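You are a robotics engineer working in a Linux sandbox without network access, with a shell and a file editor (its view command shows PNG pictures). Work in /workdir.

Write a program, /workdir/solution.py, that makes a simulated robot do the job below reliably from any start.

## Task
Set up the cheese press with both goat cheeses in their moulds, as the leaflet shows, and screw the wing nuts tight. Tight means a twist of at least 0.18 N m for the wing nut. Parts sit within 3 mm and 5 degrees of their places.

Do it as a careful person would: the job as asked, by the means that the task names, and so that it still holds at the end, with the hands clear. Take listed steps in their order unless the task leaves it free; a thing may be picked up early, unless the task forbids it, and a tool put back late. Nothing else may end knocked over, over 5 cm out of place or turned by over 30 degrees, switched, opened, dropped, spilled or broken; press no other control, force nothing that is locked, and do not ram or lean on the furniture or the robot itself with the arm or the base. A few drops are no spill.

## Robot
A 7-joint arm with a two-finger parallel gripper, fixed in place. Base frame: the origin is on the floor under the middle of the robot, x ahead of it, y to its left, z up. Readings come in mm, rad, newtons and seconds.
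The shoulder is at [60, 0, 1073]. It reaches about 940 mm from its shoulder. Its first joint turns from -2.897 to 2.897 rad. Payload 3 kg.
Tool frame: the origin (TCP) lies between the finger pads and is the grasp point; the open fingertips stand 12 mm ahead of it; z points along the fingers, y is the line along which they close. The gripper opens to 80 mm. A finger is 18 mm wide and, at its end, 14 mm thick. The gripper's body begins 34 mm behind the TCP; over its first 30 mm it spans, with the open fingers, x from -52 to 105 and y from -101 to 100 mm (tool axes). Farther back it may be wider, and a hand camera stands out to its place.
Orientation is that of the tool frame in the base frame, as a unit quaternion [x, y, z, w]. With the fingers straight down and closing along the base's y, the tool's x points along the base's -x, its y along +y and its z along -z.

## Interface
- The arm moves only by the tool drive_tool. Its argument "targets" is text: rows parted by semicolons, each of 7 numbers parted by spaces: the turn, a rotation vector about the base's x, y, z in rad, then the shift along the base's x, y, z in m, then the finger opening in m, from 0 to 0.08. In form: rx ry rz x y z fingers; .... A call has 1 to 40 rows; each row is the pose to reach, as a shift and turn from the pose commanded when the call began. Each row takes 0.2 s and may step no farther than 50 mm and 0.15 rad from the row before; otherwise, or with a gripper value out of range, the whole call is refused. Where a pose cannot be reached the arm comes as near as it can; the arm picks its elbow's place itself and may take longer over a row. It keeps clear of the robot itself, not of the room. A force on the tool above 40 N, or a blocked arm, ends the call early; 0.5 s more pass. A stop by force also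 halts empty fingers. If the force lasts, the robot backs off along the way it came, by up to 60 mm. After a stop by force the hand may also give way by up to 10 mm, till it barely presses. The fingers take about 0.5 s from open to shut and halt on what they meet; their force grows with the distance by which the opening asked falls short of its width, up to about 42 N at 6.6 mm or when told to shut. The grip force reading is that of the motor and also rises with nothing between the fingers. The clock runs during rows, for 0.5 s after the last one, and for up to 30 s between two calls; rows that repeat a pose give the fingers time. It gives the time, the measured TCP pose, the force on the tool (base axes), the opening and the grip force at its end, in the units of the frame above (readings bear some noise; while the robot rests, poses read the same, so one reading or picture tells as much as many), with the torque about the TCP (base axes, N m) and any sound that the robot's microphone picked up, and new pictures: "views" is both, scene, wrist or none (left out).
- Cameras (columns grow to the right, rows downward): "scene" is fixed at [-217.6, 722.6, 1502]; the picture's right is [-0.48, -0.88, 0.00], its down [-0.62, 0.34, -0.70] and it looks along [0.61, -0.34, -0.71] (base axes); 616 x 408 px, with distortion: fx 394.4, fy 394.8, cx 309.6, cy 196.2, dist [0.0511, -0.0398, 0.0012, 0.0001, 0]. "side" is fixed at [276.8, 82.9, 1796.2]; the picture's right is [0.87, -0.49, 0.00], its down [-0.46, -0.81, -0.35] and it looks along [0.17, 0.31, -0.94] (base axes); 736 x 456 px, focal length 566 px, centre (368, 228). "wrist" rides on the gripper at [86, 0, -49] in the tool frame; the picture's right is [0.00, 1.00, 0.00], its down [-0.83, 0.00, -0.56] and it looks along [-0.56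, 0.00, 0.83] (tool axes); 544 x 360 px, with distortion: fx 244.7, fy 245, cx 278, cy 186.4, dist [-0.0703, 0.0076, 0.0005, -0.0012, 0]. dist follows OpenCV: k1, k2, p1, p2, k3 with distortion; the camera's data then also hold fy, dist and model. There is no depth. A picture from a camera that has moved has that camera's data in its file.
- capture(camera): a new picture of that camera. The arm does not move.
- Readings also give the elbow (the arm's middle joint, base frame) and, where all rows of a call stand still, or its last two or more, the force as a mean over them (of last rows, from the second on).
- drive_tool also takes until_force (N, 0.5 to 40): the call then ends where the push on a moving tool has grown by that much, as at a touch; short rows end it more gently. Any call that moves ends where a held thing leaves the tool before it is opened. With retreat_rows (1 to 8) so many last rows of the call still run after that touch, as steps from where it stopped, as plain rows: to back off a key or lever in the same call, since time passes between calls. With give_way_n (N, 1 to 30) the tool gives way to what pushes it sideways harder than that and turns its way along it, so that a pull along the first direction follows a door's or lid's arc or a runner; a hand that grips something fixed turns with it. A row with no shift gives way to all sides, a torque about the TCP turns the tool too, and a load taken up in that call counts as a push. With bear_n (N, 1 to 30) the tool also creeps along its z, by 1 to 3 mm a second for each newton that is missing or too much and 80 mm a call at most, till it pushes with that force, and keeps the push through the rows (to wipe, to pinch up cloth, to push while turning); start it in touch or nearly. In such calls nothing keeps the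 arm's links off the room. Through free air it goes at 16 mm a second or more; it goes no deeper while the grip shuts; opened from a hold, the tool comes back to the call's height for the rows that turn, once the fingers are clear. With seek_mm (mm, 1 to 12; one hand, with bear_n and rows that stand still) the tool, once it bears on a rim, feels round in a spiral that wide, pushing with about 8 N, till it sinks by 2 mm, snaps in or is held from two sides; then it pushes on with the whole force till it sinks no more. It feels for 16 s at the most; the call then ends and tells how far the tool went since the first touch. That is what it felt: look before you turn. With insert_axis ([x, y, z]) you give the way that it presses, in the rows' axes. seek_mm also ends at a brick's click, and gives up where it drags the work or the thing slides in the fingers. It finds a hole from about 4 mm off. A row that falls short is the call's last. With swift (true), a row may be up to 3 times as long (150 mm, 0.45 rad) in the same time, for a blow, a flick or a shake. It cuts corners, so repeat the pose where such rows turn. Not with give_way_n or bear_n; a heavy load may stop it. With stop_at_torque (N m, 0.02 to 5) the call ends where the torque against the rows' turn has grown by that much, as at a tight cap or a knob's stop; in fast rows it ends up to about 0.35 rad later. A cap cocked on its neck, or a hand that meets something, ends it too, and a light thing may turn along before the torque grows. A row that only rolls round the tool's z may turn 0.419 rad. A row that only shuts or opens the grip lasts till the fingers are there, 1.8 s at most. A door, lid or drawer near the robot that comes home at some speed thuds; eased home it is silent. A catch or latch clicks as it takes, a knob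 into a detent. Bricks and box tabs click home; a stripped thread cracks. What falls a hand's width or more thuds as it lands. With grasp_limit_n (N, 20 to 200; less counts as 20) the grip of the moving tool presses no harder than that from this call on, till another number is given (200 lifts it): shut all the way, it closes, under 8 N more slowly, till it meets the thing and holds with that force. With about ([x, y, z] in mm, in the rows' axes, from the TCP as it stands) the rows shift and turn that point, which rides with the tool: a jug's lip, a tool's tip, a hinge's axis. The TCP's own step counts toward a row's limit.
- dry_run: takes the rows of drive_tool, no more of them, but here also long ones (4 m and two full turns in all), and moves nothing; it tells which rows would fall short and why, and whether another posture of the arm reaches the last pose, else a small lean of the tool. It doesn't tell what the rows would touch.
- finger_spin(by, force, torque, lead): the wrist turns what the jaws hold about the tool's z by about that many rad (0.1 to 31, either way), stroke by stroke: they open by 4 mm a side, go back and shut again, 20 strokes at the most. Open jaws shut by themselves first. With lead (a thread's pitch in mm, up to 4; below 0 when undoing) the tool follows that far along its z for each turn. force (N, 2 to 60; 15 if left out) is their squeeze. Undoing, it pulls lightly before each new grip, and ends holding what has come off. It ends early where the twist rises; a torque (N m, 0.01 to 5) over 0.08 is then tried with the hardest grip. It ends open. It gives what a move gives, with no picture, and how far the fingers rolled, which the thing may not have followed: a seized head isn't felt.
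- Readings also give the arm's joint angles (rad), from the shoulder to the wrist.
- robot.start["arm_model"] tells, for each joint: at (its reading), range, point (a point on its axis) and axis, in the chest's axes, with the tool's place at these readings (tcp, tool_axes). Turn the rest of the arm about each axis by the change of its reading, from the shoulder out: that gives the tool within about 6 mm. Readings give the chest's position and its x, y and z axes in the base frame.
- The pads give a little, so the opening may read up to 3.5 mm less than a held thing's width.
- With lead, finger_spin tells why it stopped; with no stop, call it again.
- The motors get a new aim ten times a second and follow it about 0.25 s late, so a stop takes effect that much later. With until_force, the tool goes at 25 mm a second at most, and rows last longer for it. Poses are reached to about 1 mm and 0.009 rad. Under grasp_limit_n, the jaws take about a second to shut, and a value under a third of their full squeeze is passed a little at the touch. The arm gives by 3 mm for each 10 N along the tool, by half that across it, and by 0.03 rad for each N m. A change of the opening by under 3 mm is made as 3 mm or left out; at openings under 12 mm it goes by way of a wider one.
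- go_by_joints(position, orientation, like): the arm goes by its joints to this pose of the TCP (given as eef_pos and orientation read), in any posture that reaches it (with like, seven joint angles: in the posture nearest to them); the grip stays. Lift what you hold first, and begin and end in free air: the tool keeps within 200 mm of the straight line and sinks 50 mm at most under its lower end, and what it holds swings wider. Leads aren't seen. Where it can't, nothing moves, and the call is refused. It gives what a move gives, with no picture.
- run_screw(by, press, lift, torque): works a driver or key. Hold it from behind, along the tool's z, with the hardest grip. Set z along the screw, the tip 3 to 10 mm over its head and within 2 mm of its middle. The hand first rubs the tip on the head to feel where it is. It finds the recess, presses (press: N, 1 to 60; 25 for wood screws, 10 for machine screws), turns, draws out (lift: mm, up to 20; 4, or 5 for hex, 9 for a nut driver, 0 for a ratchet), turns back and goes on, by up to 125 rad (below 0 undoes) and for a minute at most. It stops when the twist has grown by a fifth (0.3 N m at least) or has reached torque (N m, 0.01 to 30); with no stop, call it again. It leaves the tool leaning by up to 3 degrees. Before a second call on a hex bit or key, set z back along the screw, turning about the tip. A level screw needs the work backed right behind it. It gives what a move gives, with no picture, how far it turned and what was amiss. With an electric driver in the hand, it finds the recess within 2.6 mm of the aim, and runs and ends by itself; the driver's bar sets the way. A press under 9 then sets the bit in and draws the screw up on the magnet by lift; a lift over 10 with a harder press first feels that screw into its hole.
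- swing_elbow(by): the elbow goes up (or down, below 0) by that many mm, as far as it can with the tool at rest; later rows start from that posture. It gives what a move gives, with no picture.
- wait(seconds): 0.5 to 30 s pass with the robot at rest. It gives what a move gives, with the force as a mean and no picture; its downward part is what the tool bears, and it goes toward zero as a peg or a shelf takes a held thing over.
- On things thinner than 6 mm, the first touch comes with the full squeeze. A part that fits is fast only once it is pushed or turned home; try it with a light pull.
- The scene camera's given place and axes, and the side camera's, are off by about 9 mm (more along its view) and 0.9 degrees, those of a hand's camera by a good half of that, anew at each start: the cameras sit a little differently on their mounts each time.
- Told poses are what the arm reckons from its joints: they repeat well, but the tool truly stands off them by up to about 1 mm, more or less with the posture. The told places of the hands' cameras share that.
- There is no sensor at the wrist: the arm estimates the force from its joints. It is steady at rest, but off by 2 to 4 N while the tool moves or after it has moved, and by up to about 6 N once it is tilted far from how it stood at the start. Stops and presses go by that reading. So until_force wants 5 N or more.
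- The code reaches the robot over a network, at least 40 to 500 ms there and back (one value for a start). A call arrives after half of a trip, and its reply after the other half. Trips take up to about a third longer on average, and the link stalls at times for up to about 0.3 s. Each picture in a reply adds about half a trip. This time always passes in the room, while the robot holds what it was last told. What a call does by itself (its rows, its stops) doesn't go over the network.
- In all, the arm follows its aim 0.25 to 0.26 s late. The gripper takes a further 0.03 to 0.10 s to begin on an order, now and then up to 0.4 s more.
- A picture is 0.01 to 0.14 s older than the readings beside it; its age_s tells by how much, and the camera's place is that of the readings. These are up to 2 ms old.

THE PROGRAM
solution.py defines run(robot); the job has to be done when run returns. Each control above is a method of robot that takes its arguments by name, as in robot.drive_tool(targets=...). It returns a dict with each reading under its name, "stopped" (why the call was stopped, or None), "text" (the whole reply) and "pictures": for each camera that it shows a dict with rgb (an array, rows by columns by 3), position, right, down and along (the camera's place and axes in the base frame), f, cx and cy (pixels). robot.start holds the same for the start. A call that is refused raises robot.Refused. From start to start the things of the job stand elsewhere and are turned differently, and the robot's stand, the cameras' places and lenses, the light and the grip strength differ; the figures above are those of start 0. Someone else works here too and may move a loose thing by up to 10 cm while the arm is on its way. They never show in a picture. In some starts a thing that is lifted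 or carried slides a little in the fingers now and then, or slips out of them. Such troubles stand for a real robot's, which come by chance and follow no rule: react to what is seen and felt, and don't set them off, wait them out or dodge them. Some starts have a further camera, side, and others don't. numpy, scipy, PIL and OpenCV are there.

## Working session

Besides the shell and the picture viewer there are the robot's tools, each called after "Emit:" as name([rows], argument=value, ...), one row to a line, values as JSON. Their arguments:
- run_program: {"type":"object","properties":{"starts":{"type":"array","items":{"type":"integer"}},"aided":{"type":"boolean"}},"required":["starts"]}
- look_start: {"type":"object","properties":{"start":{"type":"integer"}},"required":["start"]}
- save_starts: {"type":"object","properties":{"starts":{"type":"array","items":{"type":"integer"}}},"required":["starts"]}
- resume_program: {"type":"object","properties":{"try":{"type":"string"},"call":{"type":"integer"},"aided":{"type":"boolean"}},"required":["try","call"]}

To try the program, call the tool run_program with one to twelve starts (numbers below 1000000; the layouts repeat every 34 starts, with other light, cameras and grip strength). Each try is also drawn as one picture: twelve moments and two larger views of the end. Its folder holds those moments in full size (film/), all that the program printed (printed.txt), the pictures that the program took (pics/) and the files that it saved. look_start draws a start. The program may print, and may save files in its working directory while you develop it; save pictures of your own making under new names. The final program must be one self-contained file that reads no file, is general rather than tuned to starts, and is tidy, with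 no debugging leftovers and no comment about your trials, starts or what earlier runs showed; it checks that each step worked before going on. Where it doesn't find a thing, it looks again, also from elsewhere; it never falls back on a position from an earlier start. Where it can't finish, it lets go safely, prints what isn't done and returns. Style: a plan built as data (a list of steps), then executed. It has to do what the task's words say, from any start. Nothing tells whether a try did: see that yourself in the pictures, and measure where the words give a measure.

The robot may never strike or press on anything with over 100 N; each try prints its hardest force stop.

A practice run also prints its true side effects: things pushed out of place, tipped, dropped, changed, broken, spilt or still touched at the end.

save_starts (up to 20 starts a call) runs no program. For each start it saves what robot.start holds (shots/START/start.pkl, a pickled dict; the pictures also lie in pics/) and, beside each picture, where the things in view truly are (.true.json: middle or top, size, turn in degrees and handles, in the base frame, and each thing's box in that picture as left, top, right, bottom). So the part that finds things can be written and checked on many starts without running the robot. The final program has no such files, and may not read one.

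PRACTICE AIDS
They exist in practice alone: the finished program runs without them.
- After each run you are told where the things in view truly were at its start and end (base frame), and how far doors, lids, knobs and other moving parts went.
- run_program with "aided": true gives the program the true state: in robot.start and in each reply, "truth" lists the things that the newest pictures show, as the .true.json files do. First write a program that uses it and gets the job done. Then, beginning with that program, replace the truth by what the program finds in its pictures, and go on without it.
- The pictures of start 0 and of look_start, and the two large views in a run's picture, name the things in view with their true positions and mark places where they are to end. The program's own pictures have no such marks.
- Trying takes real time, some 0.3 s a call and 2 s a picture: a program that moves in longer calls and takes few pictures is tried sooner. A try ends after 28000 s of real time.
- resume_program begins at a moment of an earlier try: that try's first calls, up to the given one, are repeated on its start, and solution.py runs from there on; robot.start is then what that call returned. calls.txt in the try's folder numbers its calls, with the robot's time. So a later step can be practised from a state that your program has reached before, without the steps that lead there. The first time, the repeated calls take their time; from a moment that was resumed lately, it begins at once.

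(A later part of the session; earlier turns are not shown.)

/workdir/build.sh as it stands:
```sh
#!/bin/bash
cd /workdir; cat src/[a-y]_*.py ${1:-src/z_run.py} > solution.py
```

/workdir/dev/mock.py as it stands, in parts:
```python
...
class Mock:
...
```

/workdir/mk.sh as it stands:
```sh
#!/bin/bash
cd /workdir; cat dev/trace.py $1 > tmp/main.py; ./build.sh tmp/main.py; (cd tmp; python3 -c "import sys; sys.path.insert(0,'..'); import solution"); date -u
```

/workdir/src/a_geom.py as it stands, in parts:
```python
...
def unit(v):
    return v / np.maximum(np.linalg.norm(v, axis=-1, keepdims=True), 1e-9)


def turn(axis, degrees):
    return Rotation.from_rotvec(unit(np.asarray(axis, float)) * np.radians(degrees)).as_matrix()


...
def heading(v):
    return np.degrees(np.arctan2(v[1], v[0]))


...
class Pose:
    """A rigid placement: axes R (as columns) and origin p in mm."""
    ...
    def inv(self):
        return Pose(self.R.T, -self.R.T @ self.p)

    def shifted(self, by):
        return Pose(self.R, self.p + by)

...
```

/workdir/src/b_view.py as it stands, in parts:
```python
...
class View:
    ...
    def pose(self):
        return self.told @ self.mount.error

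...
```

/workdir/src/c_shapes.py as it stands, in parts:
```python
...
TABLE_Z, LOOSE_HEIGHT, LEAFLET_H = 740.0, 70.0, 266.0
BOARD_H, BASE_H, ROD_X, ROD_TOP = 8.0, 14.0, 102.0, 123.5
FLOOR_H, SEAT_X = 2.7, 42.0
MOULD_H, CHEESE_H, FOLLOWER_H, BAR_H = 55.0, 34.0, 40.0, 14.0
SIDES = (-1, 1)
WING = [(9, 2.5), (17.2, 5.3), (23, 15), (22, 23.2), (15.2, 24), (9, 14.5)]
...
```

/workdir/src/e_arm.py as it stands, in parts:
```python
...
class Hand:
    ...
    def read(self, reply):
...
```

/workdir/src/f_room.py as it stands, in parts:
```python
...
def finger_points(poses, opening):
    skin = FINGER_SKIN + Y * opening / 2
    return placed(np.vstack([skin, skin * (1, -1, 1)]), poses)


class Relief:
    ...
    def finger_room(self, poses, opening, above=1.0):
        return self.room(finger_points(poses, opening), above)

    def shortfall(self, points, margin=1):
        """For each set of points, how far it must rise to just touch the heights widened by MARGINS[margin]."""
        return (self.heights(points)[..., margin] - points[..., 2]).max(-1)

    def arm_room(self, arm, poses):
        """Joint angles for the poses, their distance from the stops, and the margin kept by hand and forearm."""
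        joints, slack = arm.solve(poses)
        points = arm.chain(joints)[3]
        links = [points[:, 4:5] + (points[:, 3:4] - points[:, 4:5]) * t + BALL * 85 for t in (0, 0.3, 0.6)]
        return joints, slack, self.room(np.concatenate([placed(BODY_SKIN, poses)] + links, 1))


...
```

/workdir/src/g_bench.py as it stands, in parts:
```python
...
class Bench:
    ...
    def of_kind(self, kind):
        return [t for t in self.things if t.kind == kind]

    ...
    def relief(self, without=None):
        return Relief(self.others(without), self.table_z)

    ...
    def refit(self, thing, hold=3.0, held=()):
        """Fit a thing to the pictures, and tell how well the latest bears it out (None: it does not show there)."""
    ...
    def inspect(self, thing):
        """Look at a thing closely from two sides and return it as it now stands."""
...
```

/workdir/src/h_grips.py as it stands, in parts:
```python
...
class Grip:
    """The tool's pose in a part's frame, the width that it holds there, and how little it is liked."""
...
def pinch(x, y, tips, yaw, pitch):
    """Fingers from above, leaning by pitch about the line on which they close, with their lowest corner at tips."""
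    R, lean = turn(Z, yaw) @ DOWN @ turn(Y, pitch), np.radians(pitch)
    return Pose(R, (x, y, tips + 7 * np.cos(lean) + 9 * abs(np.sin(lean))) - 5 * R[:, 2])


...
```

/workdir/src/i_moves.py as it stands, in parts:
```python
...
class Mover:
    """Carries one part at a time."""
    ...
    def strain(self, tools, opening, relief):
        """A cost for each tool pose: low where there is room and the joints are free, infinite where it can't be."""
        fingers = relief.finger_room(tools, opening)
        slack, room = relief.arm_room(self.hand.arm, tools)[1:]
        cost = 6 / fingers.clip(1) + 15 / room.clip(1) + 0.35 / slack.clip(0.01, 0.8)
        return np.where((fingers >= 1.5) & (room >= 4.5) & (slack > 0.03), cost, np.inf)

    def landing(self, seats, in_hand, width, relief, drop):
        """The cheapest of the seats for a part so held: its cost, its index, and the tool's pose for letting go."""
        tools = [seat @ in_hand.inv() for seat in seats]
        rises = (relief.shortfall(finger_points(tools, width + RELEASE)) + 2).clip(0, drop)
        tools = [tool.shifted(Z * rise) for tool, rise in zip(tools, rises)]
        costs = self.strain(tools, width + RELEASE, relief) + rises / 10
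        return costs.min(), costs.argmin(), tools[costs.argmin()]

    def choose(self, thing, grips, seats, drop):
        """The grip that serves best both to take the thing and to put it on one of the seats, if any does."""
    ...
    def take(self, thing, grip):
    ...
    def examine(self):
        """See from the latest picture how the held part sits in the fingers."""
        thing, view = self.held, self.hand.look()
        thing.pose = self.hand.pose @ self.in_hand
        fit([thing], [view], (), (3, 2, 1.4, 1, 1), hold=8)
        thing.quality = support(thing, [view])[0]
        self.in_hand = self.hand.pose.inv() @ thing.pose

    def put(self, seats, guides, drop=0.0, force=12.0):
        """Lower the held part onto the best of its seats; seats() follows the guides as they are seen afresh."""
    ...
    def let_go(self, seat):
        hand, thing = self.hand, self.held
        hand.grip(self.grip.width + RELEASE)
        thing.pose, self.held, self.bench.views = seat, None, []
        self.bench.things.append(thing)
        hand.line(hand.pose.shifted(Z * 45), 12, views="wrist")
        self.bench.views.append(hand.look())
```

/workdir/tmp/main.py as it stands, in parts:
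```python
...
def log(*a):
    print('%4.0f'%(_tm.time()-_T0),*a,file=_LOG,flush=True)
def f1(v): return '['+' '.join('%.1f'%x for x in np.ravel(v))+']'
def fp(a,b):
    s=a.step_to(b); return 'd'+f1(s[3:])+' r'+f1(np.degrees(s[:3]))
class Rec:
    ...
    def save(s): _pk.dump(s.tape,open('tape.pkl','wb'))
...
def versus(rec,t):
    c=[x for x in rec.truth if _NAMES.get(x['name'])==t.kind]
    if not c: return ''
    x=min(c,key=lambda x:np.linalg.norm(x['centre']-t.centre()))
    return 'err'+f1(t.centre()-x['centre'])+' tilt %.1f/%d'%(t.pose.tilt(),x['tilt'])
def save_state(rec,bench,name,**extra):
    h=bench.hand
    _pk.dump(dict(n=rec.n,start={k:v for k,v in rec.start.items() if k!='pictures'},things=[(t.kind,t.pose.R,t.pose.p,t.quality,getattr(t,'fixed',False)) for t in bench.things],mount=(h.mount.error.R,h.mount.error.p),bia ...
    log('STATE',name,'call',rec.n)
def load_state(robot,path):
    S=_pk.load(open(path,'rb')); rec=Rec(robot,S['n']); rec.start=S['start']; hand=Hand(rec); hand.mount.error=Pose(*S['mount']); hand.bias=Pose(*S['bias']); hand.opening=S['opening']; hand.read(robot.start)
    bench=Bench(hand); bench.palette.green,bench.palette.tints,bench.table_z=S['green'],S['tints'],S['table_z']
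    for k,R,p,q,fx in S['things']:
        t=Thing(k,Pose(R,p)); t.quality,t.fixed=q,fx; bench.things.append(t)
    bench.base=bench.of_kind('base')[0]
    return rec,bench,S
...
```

View /workdir/runs/009_start0/film.png

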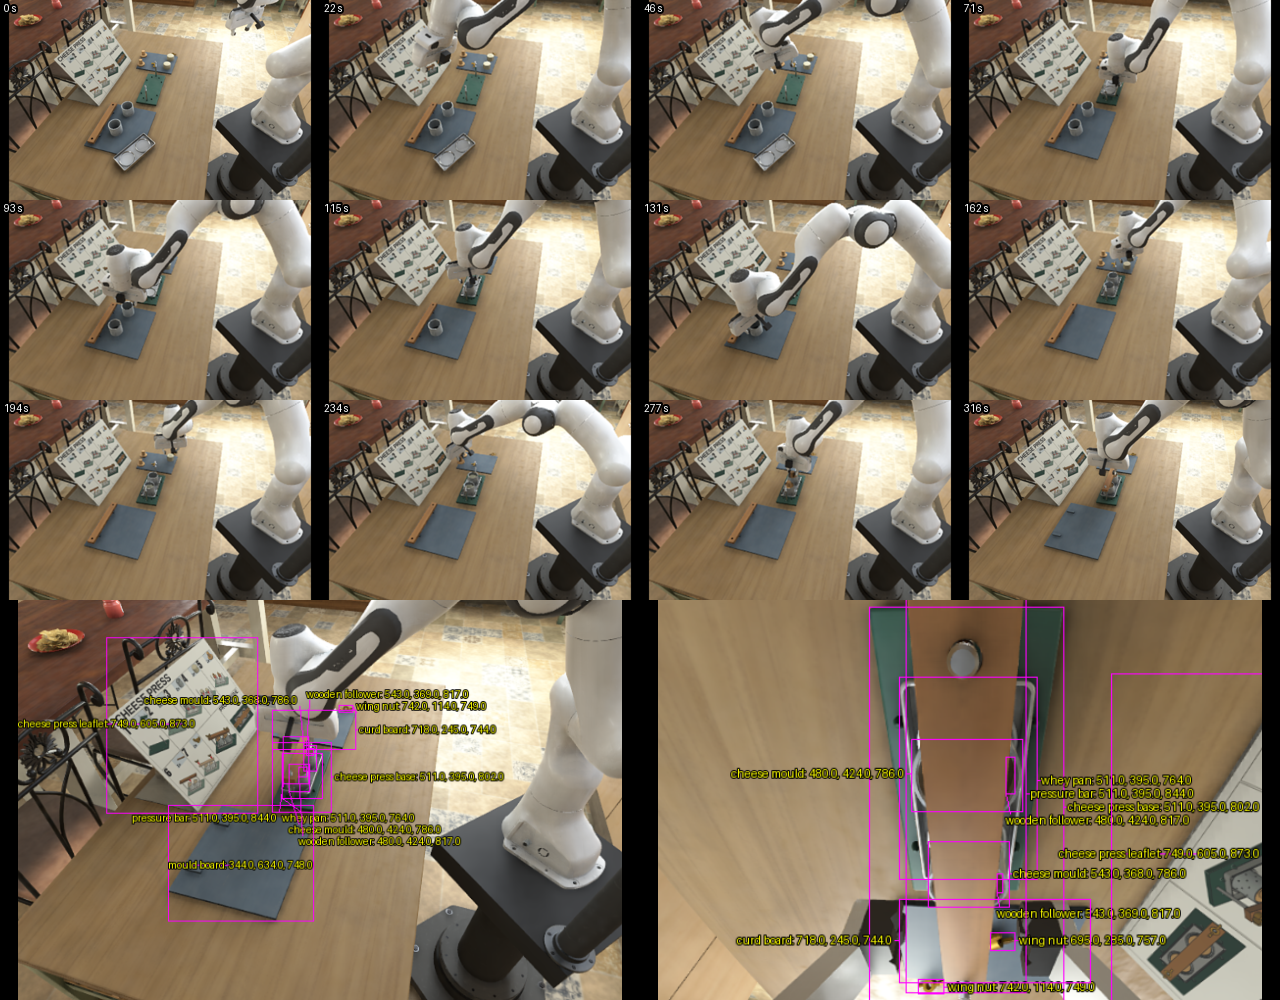

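```bash
cd /workdir && ls runs/009_start0/film runs/009_start0/pics | head -80; tail -22 runs/009_start0/log.txt; cat shots/0/pics/*scene.true.json 2>/dev/null | head -c 2500; ls shots/0 shots/0/pics
```

```text
runs/009_start0/film:
00_0s.png
01_22s.png
02_46s.png
03_71s.png
04_93s.png
05_115s.png
06_131s.png
07_162s.png
08_194s.png
09_234s.png
10_277s.png
11_316s.png

runs/009_start0/pics:
017_wrist.json
017_wrist.png
019_wrist.json
019_wrist.png
020_wrist.json
020_wrist.png
022_wrist.json
022_wrist.png
027_wrist.json
027_wrist.png
032_wrist.json
032_wrist.png
034_wrist.json
034_wrist.png
035_wrist.json
035_wrist.png
037_wrist.json
037_wrist.png
043_wrist.json
043_wrist.png
048_wrist.json
048_wrist.png
050_wrist.json
050_wrist.png
051_wrist.json
051_wrist.png
053_wrist.json
053_wrist.png
058_wrist.json
058_wrist.png
063_wrist.json
063_wrist.png
064_wrist.json
064_wrist.png
066_wrist.json
066_wrist.png
067_wrist.json
067_wrist.png
072_wrist.json
072_wrist.png
077_wrist.json
077_wrist.png
078_wrist.json
078_wrist.png
080_wrist.json
080_wrist.png
081_wrist.json
081_wrist.png
086_wrist.json
086_wrist.png
091_wrist.json
091_wrist.png
092_wrist.json
092_wrist.png
093_wrist.json
093_wrist.png
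095_wrist.json
095_wrist.png
100_wrist.json
100_wrist.png
104_wrist.json
104_wrist.png
106_wrist.json
106_wrist.png
107_wrist.json
 359 PUT gap 5.8 q0.87 inhand d[-0.1 -0.7 0.2] r[-0.0 0.5 0.5]
 362 #87 drive 2  t277 [544.1 367.9 836.0] F[0.7 1.5 0.8] M0.14 w30.8 g0.1 q3 0.43 q7 -1.48 
 365 #88 drive 5 {'views': 'wrist'} t279 [543.6 367.9 881.0] F[1.5 -0.8 0.0] M0.05 w30.8 g0.0 q3 0.47 q7 -1.49 
 365 AFTER 0.7327154335118579 d[0.1 1.5 4.1] r[-1.7 0.3 1.3] err[-0.4 1.8 -0.4] tilt 1.7/0
 365 STATE followers call 88
 370 #89 drive 18 {'views': 'wrist'} t284 [403.6 632.8 862.2] F[2.4 -1.6 0.0] M0.26 w79.6 g0.0 q3 -0.08 q7 -1.57 
 375 #90 drive 15 {'views': 'wrist'} t288 [403.8 688.7 882.9] F[0.5 -0.9 0.7] M0.15 w79.6 g0.1 q3 0.55 q7 -2.75 
 376 INSPECT bar q0.85 d[0.3 -1.1 0.7] r[1.6 -1.3 -0.0] err[-0.2 -0.2 0.9] tilt 1.6/0
 376 GRIP [-28.0 0.0 15.0] pitch 0
 383 #91 drive 23 {'views': 'wrist'} t295 [430.4 680.1 799.7] F[0.3 -1.5 0.1] M0.31 w43.5 g0.1 q3 0.26 q7 -1.16 
 386 #92 drive 5 {'until_force': 8} t297 [431.3 680.8 772.1] F[0.2 -1.7 0.4] M0.10 w43.5 g0.0 q3 0.25 q7 -1.17 
 388 #93 drive 2 {'grasp_limit_n': 200} t299 [431.4 680.8 772.1] F[0.3 -1.9 0.4] M0.09 w29.2 g42.2 q3 0.25 q7 -1.17 
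 390 #94 drive 5  t301 [431.0 680.6 792.6] F[2.1 -1.6 -0.3] M-0.07 w29.2 g42.2 q3 0.26 q7 -1.17 
 390 TAKEN d[-0.0 0.1 0.4] r[-1.3 1.0 0.1]
 404 #95 drive 35 {'views': 'wrist'} t309 [489.3 413.9 859.7] F[0.8 -1.1 -1.8] M0.01 w29.2 g41.4 q3 -0.28 q7 1.35 
 407 #96 drive 1  t310 [489.4 413.2 859.3] F[1.5 -1.6 0.1] M0.04 w29.2 g41.9 q3 -0.28 q7 1.37 
 410 #97 drive 3 {'until_force': 12.0} t312 [489.7 413.7 852.6] F[-1.2 -3.1 9.7] M0.15 w29.2 g41.7 q3 -0.28 q7 1.37 
 410 PUT gap 4.9 q0.82 inhand d[0.2 -0.4 0.5] r[0.1 0.2 0.0]
 414 #98 drive 2  t313 [489.8 413.6 852.0] F[1.6 -2.5 0.9] M0.10 w39.3 g0.2 q3 -0.28 q7 1.36 
 416 #99 drive 5 {'views': 'wrist'} t315 [489.5 413.0 892.2] F[2.0 -1.8 -0.6] M0.11 w39.3 g0.1 q3 -0.30 q7 1.39 
 416 AFTER 0.8580427890849677 d[0.3 0.5 4.8] r[0.2 0.4 -0.0] err[-0.3 0.3 0.2] tilt 0.5/0
 416 STATE bar call 99
{"time_s": 0.0, "things": [{"name": "cheese press base", "centre": [511.0, 395.0, 802.0], "size": [240.0, 110.0, 124.0], "yaw": -42.0, "tilt": 0, "foot_top_z": [740.0, 863.0], "box": [259, 124, 319, 216]}, {"name": "whey pan", "centre": [197.0, 634.0, 757.0], "size": [166.0, 78.0, 18.0], "yaw": -74.0, "tilt": 0, "foot_top_z": [748.0, 766.0], "box": [213, 272, 298, 351]}, {"name": "cheese mould", "centre": [337.0, 665.0, 775.0], "size": [56.0, 56.0, 55.0], "yaw": -127.0, "tilt": 0, "foot_top_z": [748.0, 803.0], "box": [202, 242, 232, 278]}, {"name": "fresh goat cheese", "centre": [634.0, 223.0, 765.0], "size": [46.0, 46.0, 34.0], "yaw": -45.0, "tilt": 0, "foot_top_z": [748.0, 782.0], "box": [315, 126, 329, 142]}, {"name": "wooden follower", "centre": [827.0, 294.0, 768.0], "size": [48.0, 48.0, 40.0], "yaw": 76.0, "tilt": 0, "foot_top_z": [748.0, 788.0], "box": [267, 102, 282, 118]}, {"name": "cheese mould", "centre": [412.0, 576.0, 775.0],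 "size": [56.0, 56.0, 55.0], "yaw": -87.0, "tilt": 0, "foot_top_z": [748.0, 803.0], "box": [229, 207, 255, 239]}, {"name": "fresh goat cheese", "centre": [697.0, 160.0, 765.0], "size": [46.0, 46.0, 34.0], "yaw": -45.0, "tilt": 0, "foot_top_z": [748.0, 782.0], "box": [322, 109, 337, 126]}, {"name": "wooden follower", "centre": [745.0, 351.0, 768.0], "size": [48.0, 48.0, 40.0], "yaw": 27.0, "tilt": 0, "foot_top_z": [748.0, 788.0], "box": [262, 120, 277, 136]}, {"name": "pressure bar", "centre": [411.0, 701.0, 763.0], "size": [236.0, 30.0, 14.0], "yaw": -45.0, "tilt": 0, "foot_top_z": [756.0, 770.0], "box": [159, 208, 221, 294]}, {"name": "wing nut", "centre": [692.0, 285.0, 757.0], "size": [46.0, 19.0, 24.0], "yaw": 172.0, "tilt": 90, "foot_top_z": [748.0, 767.0], "box": [290, 128, 301, 137]}, {"name": "wing nut", "centre": [742.0, 114.0, 749.0], "size": [46.0, 19.0, 24.0], "yaw": 64.0, "tilt": 126, "foot_top_z": [734.0, 764.0]}]}shots/0:
pics
start.pkl

shots/0/pics:
000_scene.json
000_scene.png
000_scene.true.json
000_side.json
000_side.png
000_side.true.json
000_wrist.json
000_wrist.png
000_wrist.true.json
```

```bash
cd /workdir && python3 - <<'E'
import re
p='src/c_shapes.py'; s=open(p).read()
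s=s.replace("BOARD_H, BASE_H, ROD_X, ROD_TOP = 8.0, 14.0, 102.0, 123.5\nFLOOR_H, SEAT_X = 2.7, 42.0\n","BOARD_H, BASE_H, ROD_X, ROD_TOP = 8.0, 14.0, 102.0, 123.5\nFLOOR_H, SEAT_X = 2.7, 42.0\nLEVELS = {\"pan\": 15.0, \"mould\": 18.5, \"cheese\": 23.0, \"follower\": 57.0, \"bar\": 97.0, \"nut\": 111.0}\n")
open(p,'w').write(s)
p='src/h_grips.py'; s=open(p).read()
s+='''

def nut_grips(nut, relief):
    """Level pinches of a nut as it lies: across its wing tips, or across its boss between the wings."""
    wings, face, axis = nut.pose.R.T
    boss = nut.pose.R.T @ unit(np.cross(wings, Z))
    rim = 9.4 * np.sign(boss[1]) * (abs(boss[1]) > 0.3) * Y + 6.6 * np.sign(boss[2]) * (abs(boss[2]) > 0.3) * Z
    grips = []
    for contacts, line, cost in ((nut.pose([(-23, 0, 16), (23, 0, 16)]), wings, 0.0),
                                 (nut.pose([6.6 * Z - rim, 6.6 * Z + rim]), np.cross(wings, Z), 0.5)):
        middle, width = contacts.mean(0), abs((contacts[1] - contacts[0]) @ unit(line * (1, 1, 0)))
        pitches = np.arange(-50, 51, 5).repeat(2)
        tools = [pinch(*middle[:2], middle[2] - 10, heading(line) + 90 + 180 * (i % 2), pitch) for i, pitch in enumerate(pitches)]
        for gap in (6.0, 3.0):
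            swept = np.concatenate([finger_points(tools, width + 2 * g) for g in (0, gap)], 1)
            for tool, pitch, rise in zip(tools, pitches, (relief.shortfall(swept) + 1.2).clip(0)):
                tool = tool.shifted(Z * rise)
                x, _, z = tool.inv()(contacts).T
                margin = min((9 - abs(x)).min(), (12 - z).min())
                if margin > 0.5:
                    grips.append(Grip(nut.pose.inv() @ tool, width, cost + 6 / margin + (pitch / 45) ** 2 + 3 / gap, gap))
    return grips
'''
open(p,'w').write(s)
E
cat > dev/exp2.py <<'E'
def run(robot):
    rec,bench,S=load_state(robot,'/workdir/runs/009_start0/state_bar.pkl'); hand=bench.hand; mover=Mover(bench)
    try:
        B=bench.base; spin=lambda p,step:[p@Pose(turn(Z,a)) for a in range(0,360,step)]
        nut=max(bench.of_kind('nut'),key=lambda t:t.pose.p[1])
        p0=nut.pose; bench.inspect(nut); log('INSPECT','q%.2f'%nut.quality,fp(p0,nut.pose),versus(rec,nut),f1(nut.pose.R[2]))
        seats=lambda:spin(B.pose@Pose(p=Z*LEVELS['nut']),15)
        grips=[g for g in nut_grips(nut,bench.relief(nut)) if g.width>30]
        grip=mover.choose(nut,grips,seats(),0); p0=nut.pose
        log('GRIP',f1(grip.pose.p),f1((nut.pose@grip.pose).R[:,2]*100),f1(grip.pose.R[:,2]*100),grip.width,grip.opening,grip.cost)
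        mover.take(nut,grip); log('TAKEN',fp(p0,nut.pose)); h0=mover.in_hand
        mover.examine(); log('EXAM','q%.2f'%nut.quality,fp(h0,mover.in_hand)); h0=mover.in_hand
        save_state(rec,bench,'held',in_hand=(h0.R,h0.p),grip=(grip.pose.R,grip.pose.p,grip.width))
        gap,seat=mover.put(seats,[B]); log('PUT gap %.1f'%gap,'q%.2f'%nut.quality,'inhand',fp(h0,mover.in_hand),f1(hand.pose.R[:,2]*100))
        mover.let_go(seat); q=bench.refit(nut); log('AFTER',q,fp(seat,nut.pose),versus(rec,nut))
        p0=nut.pose; bench.inspect(nut); log('INSPECT','q%.2f'%nut.quality,fp(p0,nut.pose),versus(rec,nut),f1(nut.pose.R[2]))
        save_state(rec,bench,'stood')
    except Exception:
        import traceback; print(traceback.format_exc()[-900:])
    rec.save()
E
./mk.sh dev/exp2.py && python3 dev/mock.py /workdir/runs/009_start0 -1; cat tmp/log.txt
```

```text
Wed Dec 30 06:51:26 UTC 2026
Traceback (most recent call last):
  File "/workdir/solution.py", line 1206, in run
    log('GRIP',f1(grip.pose.p),f1((nut.pose@grip.pose).R[:,2]*100),f1(grip.pose.R[:,2]*100),grip.width,grip.opening,grip.cost)
                  ^^^^^^^^^
AttributeError: 'NoneType' object has no attribute 'pose'

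mock done 7.6000000000000005 2 1.2891967296600342
   0 #100 drive 12 {'views': 'wrist'} t3 [694.4 281.7 829.5] F[0.0 0.0 0.0] M0.00 w80.0 g0.0 q3 0.00 q7 1.39 
   1 #101 drive 18 {'views': 'wrist'} t8 [716.8 298.8 823.5] F[0.0 0.0 0.0] M0.00 w80.0 g0.0 q3 0.00 q7 -0.35 
   1 INSPECT q0.80 d[0.0 0.0 0.0] r[0.0 0.0 0.0]  [-0.0 1.0 -0.0]
```

```bash
cd /workdir && cat > tmp/n1.py <<'E'
import sys,pickle,os; sys.path[:0]=['/workdir','/workdir/dev']; import mock; from solution import *
np.set_printoptions(precision=2,suppress=True,linewidth=200)
tape=pickle.load(open('/workdir/runs/009_start0/tape.pkl','rb'))
robot=mock.Mock(pickle.load(open('/workdir/shots/0/start.pkl','rb')),tape[-1][2])
rec,bench,S=load_state(robot,'/workdir/runs/009_start0/state_bar.pkl'); mover=Mover(bench); B=bench.base
spin=lambda p,step:[p@Pose(turn(Z,a)) for a in range(0,360,step)]
for nut in bench.of_kind('nut'):
  print(nut.pose.p,nut.pose.R)
  around,without=bench.relief(),bench.relief(nut)
  for g in nut_grips(nut,without):
    if g.opening-g.width<7: continue
    t=nut.pose@g.pose; j,sl,room=around.arm_room(bench.arm,[t])
    c,i,tool=mover.landing(spin(B.pose@Pose(p=Z*111),15),g.pose.inv(),g.width,without,0)
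    print('%.0f'%g.width,'z',t.R[:,2],'xz %.2f'%t.R[2,0],'c%.1f'%g.cost,around.finger_room([t],g.opening),sl,room,'land %.1f'%c,tool.R[:,2],'xz %.2f'%tool.R[2,0])
E
python3 tmp/n1.py | head -60
```

```text
[690.02 273.87 758.54] [[-0.99  0.    0.14]
 [ 0.14  0.02  0.99]
 [-0.    1.   -0.02]]
46 z [-0.11 -0.76 -0.64] xz -0.77 c2.8 [4.5] [-2.1] [-1.] land 1.6 [-0.13 -0.65 -0.75] xz 0.66
46 z [ 0.11  0.76 -0.64] xz -0.77 c2.8 [4.5] [0.86] [-1.] land inf [-0.42 -0.47  0.78] xz -0.63
46 z [-0.1  -0.7  -0.71] xz -0.71 c2.6 [4.5] [-0.26] [-1.] land 1.6 [ 0.04 -0.72 -0.69] xz 0.72
46 z [ 0.1   0.7  -0.71] xz -0.71 c2.6 [4.5] [0.87] [-1.] land inf [-0.46 -0.52  0.72] xz -0.69
46 z [-0.09 -0.64 -0.77] xz -0.64 c2.4 [4.5] [-0.21] [-1.] land 2.0 [ 0.04 -0.78 -0.63] xz 0.78
46 z [ 0.09  0.64 -0.77] xz -0.64 c2.4 [4.5] [0.88] [-1.] land inf [-0.5  -0.56  0.66] xz -0.75
46 z [-0.08 -0.57 -0.82] xz -0.57 c2.2 [4.5] [-0.2] [-1.] land 2.0 [ 0.83  0.05 -0.56] xz 0.83
46 z [ 0.08  0.57 -0.82] xz -0.57 c2.2 [4.5] [0.88] [-1.] land inf [-0.54 -0.6   0.59] xz -0.81
46 z [-0.07 -0.5  -0.87] xz -0.50 c2.0 [4.5] [-0.2] [-1.] land 2.4 [-0.05  0.88 -0.48] xz 0.88
46 z [ 0.07  0.5  -0.87] xz -0.50 c2.0 [4.5] [0.88] [1.5] land inf [-0.57 -0.64  0.52] xz -0.85
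46 z [-0.06 -0.42 -0.91] xz -0.42 c1.8 [4.5] [-0.22] [-1.] land 3.0 [ 0.41  0.82 -0.4 ] xz 0.92
46 z [ 0.06  0.42 -0.91] xz -0.42 c1.8 [4.5] [0.89] [1.5] land inf [-0.6  -0.67  0.44] xz -0.90
46 z [-0.05 -0.34 -0.94] xz -0.34 c1.6 [4.5] [-0.25] [-1.] land 3.0 [ 0.43  0.85 -0.32] xz 0.95
46 z [ 0.05  0.34 -0.94] xz -0.34 c1.6 [4.5] [0.88] [0.] land inf [-0.62 -0.7   0.36] xz -0.93
46 z [-0.04 -0.26 -0.97] xz -0.26 c1.4 [4.5] [-0.27] [-1.] land 3.9 [ 0.44  0.87 -0.24] xz 0.97
46 z [ 0.04  0.26 -0.97] xz -0.26 c1.4 [4.5] [0.88] [-1.] land inf [-0.64 -0.72  0.28] xz -0.96
46 z [-0.02 -0.17 -0.98] xz -0.17 c1.3 [4.5] [-0.22] [-1.] land inf [-0.66 -0.74 -0.15] xz 0.99
46 z [ 0.02  0.17 -0.98] xz -0.17 c1.3 [4.5] [0.87] [-1.] land inf [-0.65 -0.73  0.2 ] xz -0.98
46 z [-0.01 -0.09 -1.  ] xz -0.09 c1.2 [4.5] [-0.15] [-1.] land inf [-0.66 -0.74 -0.06] xz 1.00
46 z [ 0.01  0.09 -1.  ] xz -0.09 c1.2 [4.5] [0.86] [-1.] land inf [-0.66 -0.74  0.11] xz -0.99
46 z [ 0.  0. -1.] xz -0.00 c1.2 [4.5] [-0.06] [-1.] land inf [-0.67 -0.75  0.02] xz 1.00
46 z [ 0.  0. -1.] xz 0.00 c1.2 [4.5] [0.84] [-1.] land inf [-0.67 -0.75  0.02] xz -1.00
46 z [ 0.01  0.09 -1.  ] xz 0.09 c1.2 [4.5] [0.05] [-1.] land inf [-0.66 -0.74  0.11] xz 0.99
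46 z [-0.01 -0.09 -1.  ] xz 0.09 c1.2 [4.5] [0.82] [-1.] land inf [-0.66 -0.74 -0.06] xz -1.00
46 z [ 0.02  0.17 -0.98] xz 0.17 c1.3 [4.5] [0.18] [-1.] land inf [-0.65 -0.73  0.2 ] xz 0.98
46 z [-0.02 -0.17 -0.98] xz 0.17 c1.3 [4.5] [0.8] [-1.] land inf [-0.66 -0.74 -0.15] xz -0.99
46 z [ 0.04  0.26 -0.97] xz 0.26 c1.4 [4.5] [0.33] [-1.] land inf [-0.64 -0.72  0.28] xz 0.96
46 z [-0.04 -0.26 -0.97] xz 0.26 c1.4 [4.5] [0.76] [-1.] land 3.9 [ 0.44  0.87 -0.24] xz -0.97
46 z [ 0.05  0.34 -0.94] xz 0.34 c1.6 [4.5] [0.49] [0.] land inf [-0.62 -0.7   0.36] xz 0.93
46 z [-0.05 -0.34 -0.94] xz 0.34 c1.6 [4.5] [0.72] [-1.] land 3.0 [ 0.43  0.85 -0.32] xz -0.95
46 z [ 0.06  0.42 -0.91] xz 0.42 c1.8 [4.5] [0.65] [1.5] land inf [-0.6  -0.67  0.44] xz 0.90
46 z [-0.06 -0.42 -0.91] xz 0.42 c1.8 [4.5] [0.68] [-1.] land 2.4 [-0.29  0.87 -0.4 ] xz -0.92
46 z [ 0.07  0.5  -0.87] xz 0.50 c2.0 [4.5] [0.81] [4.5] land inf [-0.57 -0.64  0.52] xz 0.85
46 z [-0.07 -0.5  -0.87] xz 0.50 c2.0 [4.5] [0.6] [-1.] land 2.0 [-0.28  0.83 -0.48] xz -0.88
46 z [ 0.08  0.57 -0.82] xz 0.57 c2.2 [4.5] [0.88] [6.] land inf [-0.54 -0.6   0.59] xz 0.81
46 z [-0.08 -0.57 -0.82] xz 0.57 c2.2 [4.5] [0.47] [-1.] land 1.6 [-0.26  0.79 -0.55] xz -0.83
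46 z [ 0.09  0.64 -0.77] xz 0.64 c2.4 [4.5] [0.88] [9.] land inf [-0.5  -0.56  0.66] xz 0.75
46 z [-0.09 -0.64 -0.77] xz 0.64 c2.4 [4.5] [0.31] [-1.] land 1.6 [-0.24  0.74 -0.62] xz -0.78
46 z [ 0.1   0.7  -0.71] xz 0.71 c2.6 [4.5] [0.87] [6.] land inf [-0.46 -0.52  0.72] xz 0.69
46 z [-0.1  -0.7  -0.71] xz 0.71 c2.6 [4.5] [-0.25] [-1.] land 1.6 [-0.04  0.72 -0.69] xz -0.72
46 z [ 0.11  0.76 -0.64] xz 0.77 c2.8 [4.5] [0.86] [1.5] land inf [-0.42 -0.47  0.78] xz 0.63
46 z [-0.11 -0.76 -0.64] xz 0.77 c2.8 [4.5] [-1.26] [-1.] land 1.6 [ 0.3   0.59 -0.75] xz -0.66
13 z [-0.76  0.11 -0.64] xz -0.77 c3.3 [-1.] [-2.72] [-1.] land inf [ 0.14 -0.99  0.01] xz 0.02
13 z [ 0.76 -0.11 -0.64] xz -0.77 c3.3 [-1.] [-0.17] [-1.] land inf [-1.    0.03  0.02] xz 0.02
13 z [-0.7   0.1  -0.71] xz -0.71 c3.1 [0.] [-3.23] [-1.] land inf [ 0.06 -1.    0.02] xz 0.02
13 z [ 0.7  -0.1  -0.71] xz -0.71 c3.1 [0.] [-0.24] [-1.] land inf [-1.   -0.06  0.02] xz 0.02
13 z [-0.64  0.09 -0.77] xz -0.64 c2.8 [0.] [-1.95] [-1.] land inf [-0.03 -1.    0.02] xz 0.02
13 z [ 0.64 -0.09 -0.77] xz -0.64 c2.8 [-1.] [-0.06] [-1.] land inf [-0.99 -0.14  0.02] xz 0.01
13 z [-0.57  0.08 -0.82] xz -0.57 c2.6 [0.] [-0.16] [-1.] land inf [-0.12 -0.99  0.02] xz 0.01
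13 z [ 0.57 -0.08 -0.82] xz -0.57 c2.6 [-1.] [0.16] [-1.] land inf [-0.97 -0.23  0.02] xz 0.01
13 z [-0.5   0.07 -0.87] xz -0.50 c2.4 [0.] [0.29] [1.5] land inf [-0.2  -0.98  0.02] xz 0.01
13 z [ 0.5  -0.07 -0.87] xz -0.50 c2.4 [-1.] [0.41] [-1.] land inf [-0.95 -0.31  0.02] xz 0.01
13 z [-0.42  0.06 -0.91] xz -0.42 c2.3 [0.] [0.51] [9.] land inf [-0.29 -0.96  0.02] xz 0.01
13 z [ 0.42 -0.06 -0.91] xz -0.42 c2.3 [0.] [0.68] [-1.] land inf [-0.92 -0.39  0.02] xz 0.01
13 z [-0.34  0.05 -0.94] xz -0.34 c2.1 [0.] [0.67] [18.] land inf [-0.37 -0.93  0.02] xz 0.01
13 z [ 0.34 -0.05 -0.94] xz -0.34 c2.1 [0.] [0.88] [-1.] land inf [-0.88 -0.47  0.02] xz 0.01
13 z [-0.26  0.04 -0.97] xz -0.26 c1.9 [0.] [0.73] [18.] land inf [-0.45 -0.89  0.02] xz 0.01Exception ignored on flushing sys.stdout:
BrokenPipeError: [Errno 32] Broken pipe
```

```bash
cd /workdir && cat > dev/exp2.py <<'E'
def clearings(bench,relief,radius):
    spots = bench.base.pose([(x, y, 0) for x in range(-360, 361, 40) for y in range(-110, 91, 40)])
    disc = np.array([turn(Z, a) @ X * r for r in np.linspace(0, radius, 5) for a in range(0, 360, 20)])
    heights = relief.heights(spots[:, None] + disc)
    high, low = heights[..., 3].max(1), heights[..., 0].min(1)
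    return [np.r_[spot[:2], z] for spot, z, floor in zip(spots, high, low) if z - floor < 1.5 and z < bench.table_z + BOARD_H + 3]
def side_seats(bench,mover,nut):
    relief=bench.relief(nut); seats=[];tools=[];cost=[]
    for s in clearings(bench,relief,45):
        for yaw in range(0,360,30):
            R=turn(Z,yaw)@turn(X,90); seat=Pose(R,s+Z*9.5-R@Z*10); seats.append(seat)
            tools.append(pinch(*seat((0,0,16))[:2],s[2]+1.5,heading(R[:,2])+180,35)); cost.append(s[2]<bench.table_z+4)
    cost=np.array(cost)+mover.strain(tools,58,relief)
    best=[seats[i] for i in np.argsort(cost)[:30] if cost[i]<np.inf]
    log('STAGE',len(seats),f1(np.sort(cost)[[0,10,29]]),f1(tools[cost.argmin()].R[:,2]*100),f1(best[0].R[:,2]*100),f1(best[0].p),tools[cost.argmin()].R[2,0])
    return best+[b@Pose(turn(Z,180)) for b in best]
def move(rec,bench,mover,nut,grip,seats,drop=0):
    p0=nut.pose
    log('GRIP',f1(grip.pose.p),f1((nut.pose@grip.pose).R[:,2]*100),f1(grip.pose.R[:,2]*100),grip.width,grip.opening,grip.cost)
    mover.take(nut,grip); log('TAKEN',fp(p0,nut.pose)); h0=mover.in_hand
    mover.examine(); log('EXAM','q%.2f'%nut.quality,fp(h0,mover.in_hand)); h0=mover.in_hand
    gap,seat=mover.put(seats,[],drop); log('PUT gap %.1f'%gap,'q%.2f'%nut.quality,'inhand',fp(h0,mover.in_hand),f1(bench.hand.pose.R[:,2]*100))
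    mover.let_go(seat); q=bench.refit(nut); log('AFTER',q,fp(seat,nut.pose),versus(rec,nut))
    p0=nut.pose; bench.inspect(nut); log('INSPECT','q%.2f'%nut.quality,fp(p0,nut.pose),versus(rec,nut),f1(nut.pose.R[2]*100))
def run(robot):
    rec,bench,S=load_state(robot,'/workdir/runs/009_start0/state_bar.pkl'); hand=bench.hand; mover=Mover(bench)
    try:
        B=bench.base; spin=lambda p,step:[p@Pose(turn(Z,a)) for a in range(0,360,step)]
        nut=max(bench.of_kind('nut'),key=lambda t:t.pose.p[1])
        p0=nut.pose; bench.inspect(nut); log('INSPECT','q%.2f'%nut.quality,fp(p0,nut.pose),versus(rec,nut),f1(nut.pose.R[2]*100))
        seats=side_seats(bench,mover,nut)
        move(rec,bench,mover,nut,mover.choose(nut,nut_grips(nut,bench.relief(nut)),seats,3),lambda:seats,3)
        save_state(rec,bench,'staged')
        seats=spin(B.pose@Pose(p=Z*LEVELS['nut']),15)
        move(rec,bench,mover,nut,mover.choose(nut,nut_grips(nut,bench.relief(nut)),seats,0),lambda:seats)
        save_state(rec,bench,'stood')
    except Exception:
        import traceback; print(traceback.format_exc()[-900:])
    rec.save()
E
./mk.sh dev/exp2.py && python3 dev/mock.py /workdir/runs/009_start0 -1; cat tmp/log.txt
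```

```text
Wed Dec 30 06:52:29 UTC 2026
mock done 64.6 14 3.989708423614502
   1 #100 drive 12 {'views': 'wrist'} t3 [694.4 281.7 829.5] F[0.0 0.0 0.0] M0.00 w80.0 g0.0 q3 0.00 q7 1.39 
   1 #101 drive 18 {'views': 'wrist'} t8 [716.8 298.8 823.5] F[0.0 0.0 0.0] M0.00 w80.0 g0.0 q3 0.00 q7 -0.35 
   1 INSPECT q0.80 d[0.0 0.0 0.0] r[0.0 0.0 0.0]  [-0.3 100.0 -2.3]
   1 STAGE 384 [1.6 1.6 1.6] [57.4 -0.0 -81.9] [50.0 -86.6 0.0] [693.6 194.2 757.1] 0.573576436351046
   2 GRIP [-0.0 5.6 12.7] [9.0 63.7 -76.6] [0.2 -75.1 66.0] 45.99980310700859 57.99980310700859 2.3701189911137153
   2 #102 drive 24 {'views': 'wrist'} t13 [691.8 286.5 797.0] F[0.0 0.0 0.0] M0.00 w58.0 g0.0 q3 0.00 q7 1.06 
   2 #103 drive 6 {'until_force': 8} t15 [691.8 286.5 763.8] F[0.0 0.0 0.0] M0.00 w58.0 g0.0 q3 0.00 q7 1.01 
   2 #104 drive 2 {'grasp_limit_n': 200} t16 [691.8 286.5 763.8] F[0.0 0.0 0.0] M0.00 w45.0 g0.0 q3 0.00 q7 1.01 
   2 #105 drive 5  t18 [691.8 286.5 783.8] F[0.0 0.0 0.0] M0.00 w45.0 g0.0 q3 0.00 q7 1.04 
   2 TAKEN d[0.0 0.0 0.0] r[0.0 0.0 0.0]
   2 #106 captu  {'camera': 'wrist'} t18 [691.8 286.5 783.8] F[0.0 0.0 0.0] M0.00 w45.0 g0.0 q3 0.00 q7 1.04 
   2 EXAM q0.80 d[-0.0 -0.0 0.0] r[-0.0 -0.0 -0.0]
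   2 #107 drive 10 {'views': 'wrist'} t21 [696.9 244.3 772.7] F[0.0 0.0 0.0] M0.00 w45.0 g0.0 q3 0.00 q7 0.97 
   2 #108 drive 1  t22 [696.9 244.3 772.7] F[0.0 0.0 0.0] M0.00 w45.0 g0.0 q3 0.00 q7 0.97 
   2 #109 drive 3 {'until_force': 12.0} t23 [696.9 244.3 763.7] F[0.0 0.0 0.0] M0.00 w45.0 g0.0 q3 0.00 q7 0.95 
   2 PUT gap -1.0 q0.80 inhand d[0.0 0.0 0.0] r[0.0 0.0 0.0] [32.8 57.3 -75.1]
   2 #110 drive 2  t25 [696.9 244.3 763.7] F[0.0 0.0 0.0] M0.00 w55.0 g0.0 q3 0.00 q7 0.95 
   2 #111 drive 5 {'views': 'wrist'} t26 [696.9 244.3 808.7] F[0.0 0.0 0.0] M0.00 w55.0 g0.0 q3 0.00 q7 1.05 
   2 AFTER 0.8 d[0.0 0.0 0.0] r[0.0 0.0 0.0] 
   2 #112 drive 27 {'views': 'wrist'} t33 [722.4 255.3 822.4] F[0.0 0.0 0.0] M0.00 w80.0 g0.0 q3 0.00 q7 -0.35 
   3 #113 drive 18 {'views': 'wrist'} t37 [721.6 248.5 823.6] F[0.0 0.0 0.0] M0.00 w80.0 g0.0 q3 0.00 q7 1.39 
   3 INSPECT q0.80 d[0.0 0.0 0.0] r[0.0 0.0 0.0]  [0.0 100.0 0.0]
   3 STATE staged call 113
   3 GRIP [0.0 6.6 18.5] [-25.0 -43.3 -86.6] [-0.0 -86.6 -50.0] 46.00000000000002 58.00000000000002 2.134022851563974
   3 #114 drive 20 {'views': 'wrist'} t42 [699.8 249.4 795.5] F[0.0 0.0 0.0] M0.00 w58.0 g0.0 q3 0.00 q7 -0.50 
   3 #115 drive 5 {'until_force': 8} t44 [699.8 249.4 763.7] F[0.0 0.0 0.0] M0.00 w58.0 g0.0 q3 0.00 q7 -0.50 
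   3 #116 drive 2 {'grasp_limit_n': 200} t45 [699.8 249.4 763.7] F[0.0 0.0 0.0] M0.00 w45.0 g0.0 q3 0.00 q7 -0.50 
   3 #117 drive 5  t47 [699.8 249.4 783.7] F[0.0 0.0 0.0] M0.00 w45.0 g0.0 q3 0.00 q7 -0.50 
   3 TAKEN d[0.0 0.0 0.0] r[0.0 0.0 0.0]
   3 #118 captu  {'camera': 'wrist'} t47 [699.8 249.4 783.7] F[0.0 0.0 0.0] M0.00 w45.0 g0.0 q3 0.00 q7 -0.50 
   3 EXAM q0.80 d[0.0 -0.0 0.0] r[-0.0 -0.0 0.0]
   3 #119 drive 23 {'views': 'wrist'} t52 [510.7 388.2 879.1] F[0.0 0.0 0.0] M0.00 w45.0 g0.0 q3 0.00 q7 -2.50 
   3 #120 drive 1  t53 [510.7 388.2 879.1] F[0.0 0.0 0.0] M0.00 w45.0 g0.0 q3 0.00 q7 -2.50 
   3 #121 drive 3 {'until_force': 12.0} t54 [510.7 388.2 870.1] F[0.0 0.0 0.0] M0.00 w45.0 g0.0 q3 0.00 q7 -2.52 
   3 PUT gap -1.0 q0.80 inhand d[0.0 -0.0 -0.0] r[0.0 -0.0 -0.0] [-4.7 86.5 -50.0]
   3 #122 drive 2  t56 [510.7 388.2 870.1] F[0.0 0.0 0.0] M0.00 w55.0 g0.0 q3 0.00 q7 -2.52 
   3 #123 drive 5 {'views': 'wrist'} t57 [510.7 388.2 915.1] F[0.0 0.0 0.0] M0.00 w55.0 g0.0 q3 0.00 q7 -2.43 
   3 AFTER 0.8 d[0.0 0.0 0.0] r[0.0 0.0 0.0] 
   4 #124 drive 15 {'views': 'wrist'} t61 [526.2 414.7 931.1] F[0.0 0.0 0.0] M0.00 w80.0 g0.0 q3 0.00 q7 -1.39 
   4 #125 drive 13 {'views': 'wrist'} t65 [512.5 398.8 935.6] F[0.0 0.0 0.0] M0.00 w80.0 g0.0 q3 0.00 q7 -0.35 
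   4 INSPECT q0.80 d[0.0 0.0 0.0] r[0.0 0.0 0.0]  [0.1 -0.0 100.0]
   4 STATE stood call 125
```

Emit:
resume_program(try="009_start0", call=99, aided=true)

```text
start 0: the program ran to its end; ended at 324 s after 2 calls; force stops 0; side effects: none; picture: runs/010_start0/film.png
truly, at the start (base frame, mm): cheese press base middle [511.0, 395.0, 802.0], turned -42.0 degrees; whey pan middle [197.0, 634.0, 757.0], turned -74.0 degrees; cheese mould middle [337.0, 665.0, 775.0], turned -127.0 degrees; fresh goat cheese middle [634.0, 223.0, 765.0], turned -45.0 degrees; wooden follower middle [827.0, 294.0, 768.0], turned 76.0 degrees; cheese mould middle [412.0, 576.0, 775.0], turned -87.0 degrees; fresh goat cheese middle [697.0, 160.0, 765.0], turned -45.0 degrees; wooden follower middle [745.0, 351.0, 768.0], turned 27.0 degrees; pressure bar middle [411.0, 701.0, 763.0], turned -45.0 degrees; wing nut middle [692.0, 285.0, 757.0], turned 172.0 degrees; wing nut middle [742.0, 114.0, 749.0], turned 64.0 degrees
truly, at the end (base frame, mm): cheese press base middle [511.0, 395.0, 802.0], turned -42.0 degrees; whey pan middle [511.0, 395.0, 764.0], turned -42.0 degrees; cheese mould middle [543.0, 368.0, 786.0], turned -43.0 degrees; fresh goat cheese middle [480.0, 424.0, 780.0], turned -33.0 degrees; wooden follower middle [543.0, 369.0, 817.0], turned 165.0 degrees; cheese mould middle [480.0, 424.0, 786.0], turned 123.0 degrees; fresh goat cheese middle [545.0, 369.0, 780.0], turned 82.0 degrees; wooden follower middle [480.0, 424.0, 817.0], turned -177.0 degrees; pressure bar middle [511.0, 395.0, 844.0], turned 138.0 degrees; wing nut middle [695.0, 285.0, 757.0], turned 172.0 degrees; wing nut middle [742.0, 114.0, 749.0], turned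 64.0 degrees; curd board middle [718.0, 245.0, 744.0], turned -45.0 degrees; cheese press leaflet middle [749.0, 605.0, 873.0], turned -47.0 degrees
Traceback (most recent call last):
  File "solution.py", line 1228, in run
    move(rec,bench,mover,nut,mover.choose(nut,nut_grips(nut,bench.relief(nut)),seats,3),lambda:seats,3)
    ~~~~^^^^^^^^^^^^^^^^^^^^^^^^^^^^^^^^^^^^^^^^^^^^^^^^^^^^^^^^^^^^^^^^^^^^^^^^^^^^^^^^^^^^^^^^^^^^^^^
  File "solution.py", line 1215, in move
    log('GRIP',f1(grip.pose.p),f1((nut.pose@grip.pose).R[:,2]*100),f1(grip.pose.R[:,2]*100),grip.width,grip.opening,grip.cost)
                  ^^^^^^^^^
AttributeError: 'NoneType' object has no attribute 'pose'
```

```bash
cd /workdir && cat runs/010_start0/log.txt; ls runs/010_start0/pics; python3 - <<'E'
import cv2,glob,numpy as np
fs=sorted(glob.glob('/workdir/runs/010_start0/pics/*wrist.png'))[-2:]
cv2.imwrite('/workdir/tmp/v.png',np.hstack([cv2.imread(f) for f in fs]))
E
```

```text
 301 #100 drive 12 {'views': 'wrist'} t319 [694.3 281.9 829.2] F[1.7 -0.7 0.2] M-0.16 w80.1 g0.0 q3 -0.32 q7 1.22 
 306 #101 drive 18 {'views': 'wrist'} t324 [717.1 298.3 823.6] F[3.0 -0.2 2.6] M0.05 w80.1 g0.0 q3 -0.01 q7 -0.35 
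 307 INSPECT q0.77 d[2.7 -0.4 -0.2] r[3.3 17.7 -0.9] err[-0.4 0.3 1.2] tilt 90.6/90 [30.6 95.2 -1.0]
 307 STAGE 384 [1.6 1.6 1.6] [57.4 -0.0 -81.9] [50.0 -86.6 0.0] [693.6 194.2 757.1] 0.573576436351046
133_wrist.json
133_wrist.png
134_wrist.json
134_wrist.png
135_wrist.json
135_wrist.png
```

View /workdir/tmp/v.png

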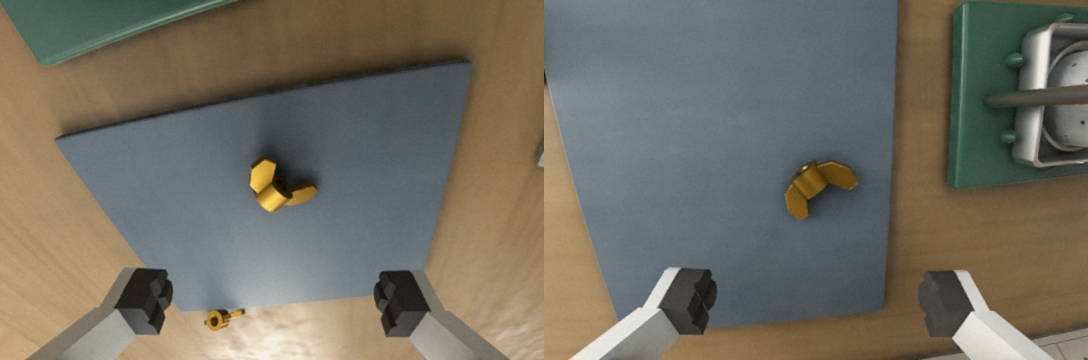

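```bash
cd /workdir && python3 - <<'E'
import cv2,glob,numpy as np
fs=sorted(glob.glob('/workdir/runs/010_start0/pics/*wrist.png'))[-2:]
a=cv2.imread(fs[0]);b=cv2.imread(fs[1])
z=lambda im:np.clip(255*(cv2.resize(im,None,fx=6,fy=6,interpolation=cv2.INTER_CUBIC)/255.)**0.6,0,255).astype(np.uint8)
cv2.imwrite('/workdir/tmp/v.png',np.hstack([z(a[255:350,85:185]),z(b[255:350,85:185])]))
E
python3 - <<'E'
import pickle
s=pickle.load(open('/workdir/shots/0/start.pkl','rb')); print(s['arm_model']['range'])
E
```

```text
[[-2.86234, 2.86234], [-1.72788, 1.72788], [-2.86234, 2.86234], [0.10472, 3.03687], [-2.86234, 2.86234], [-0.57596, 3.12414], [-3.64774, 2.07694]]
```

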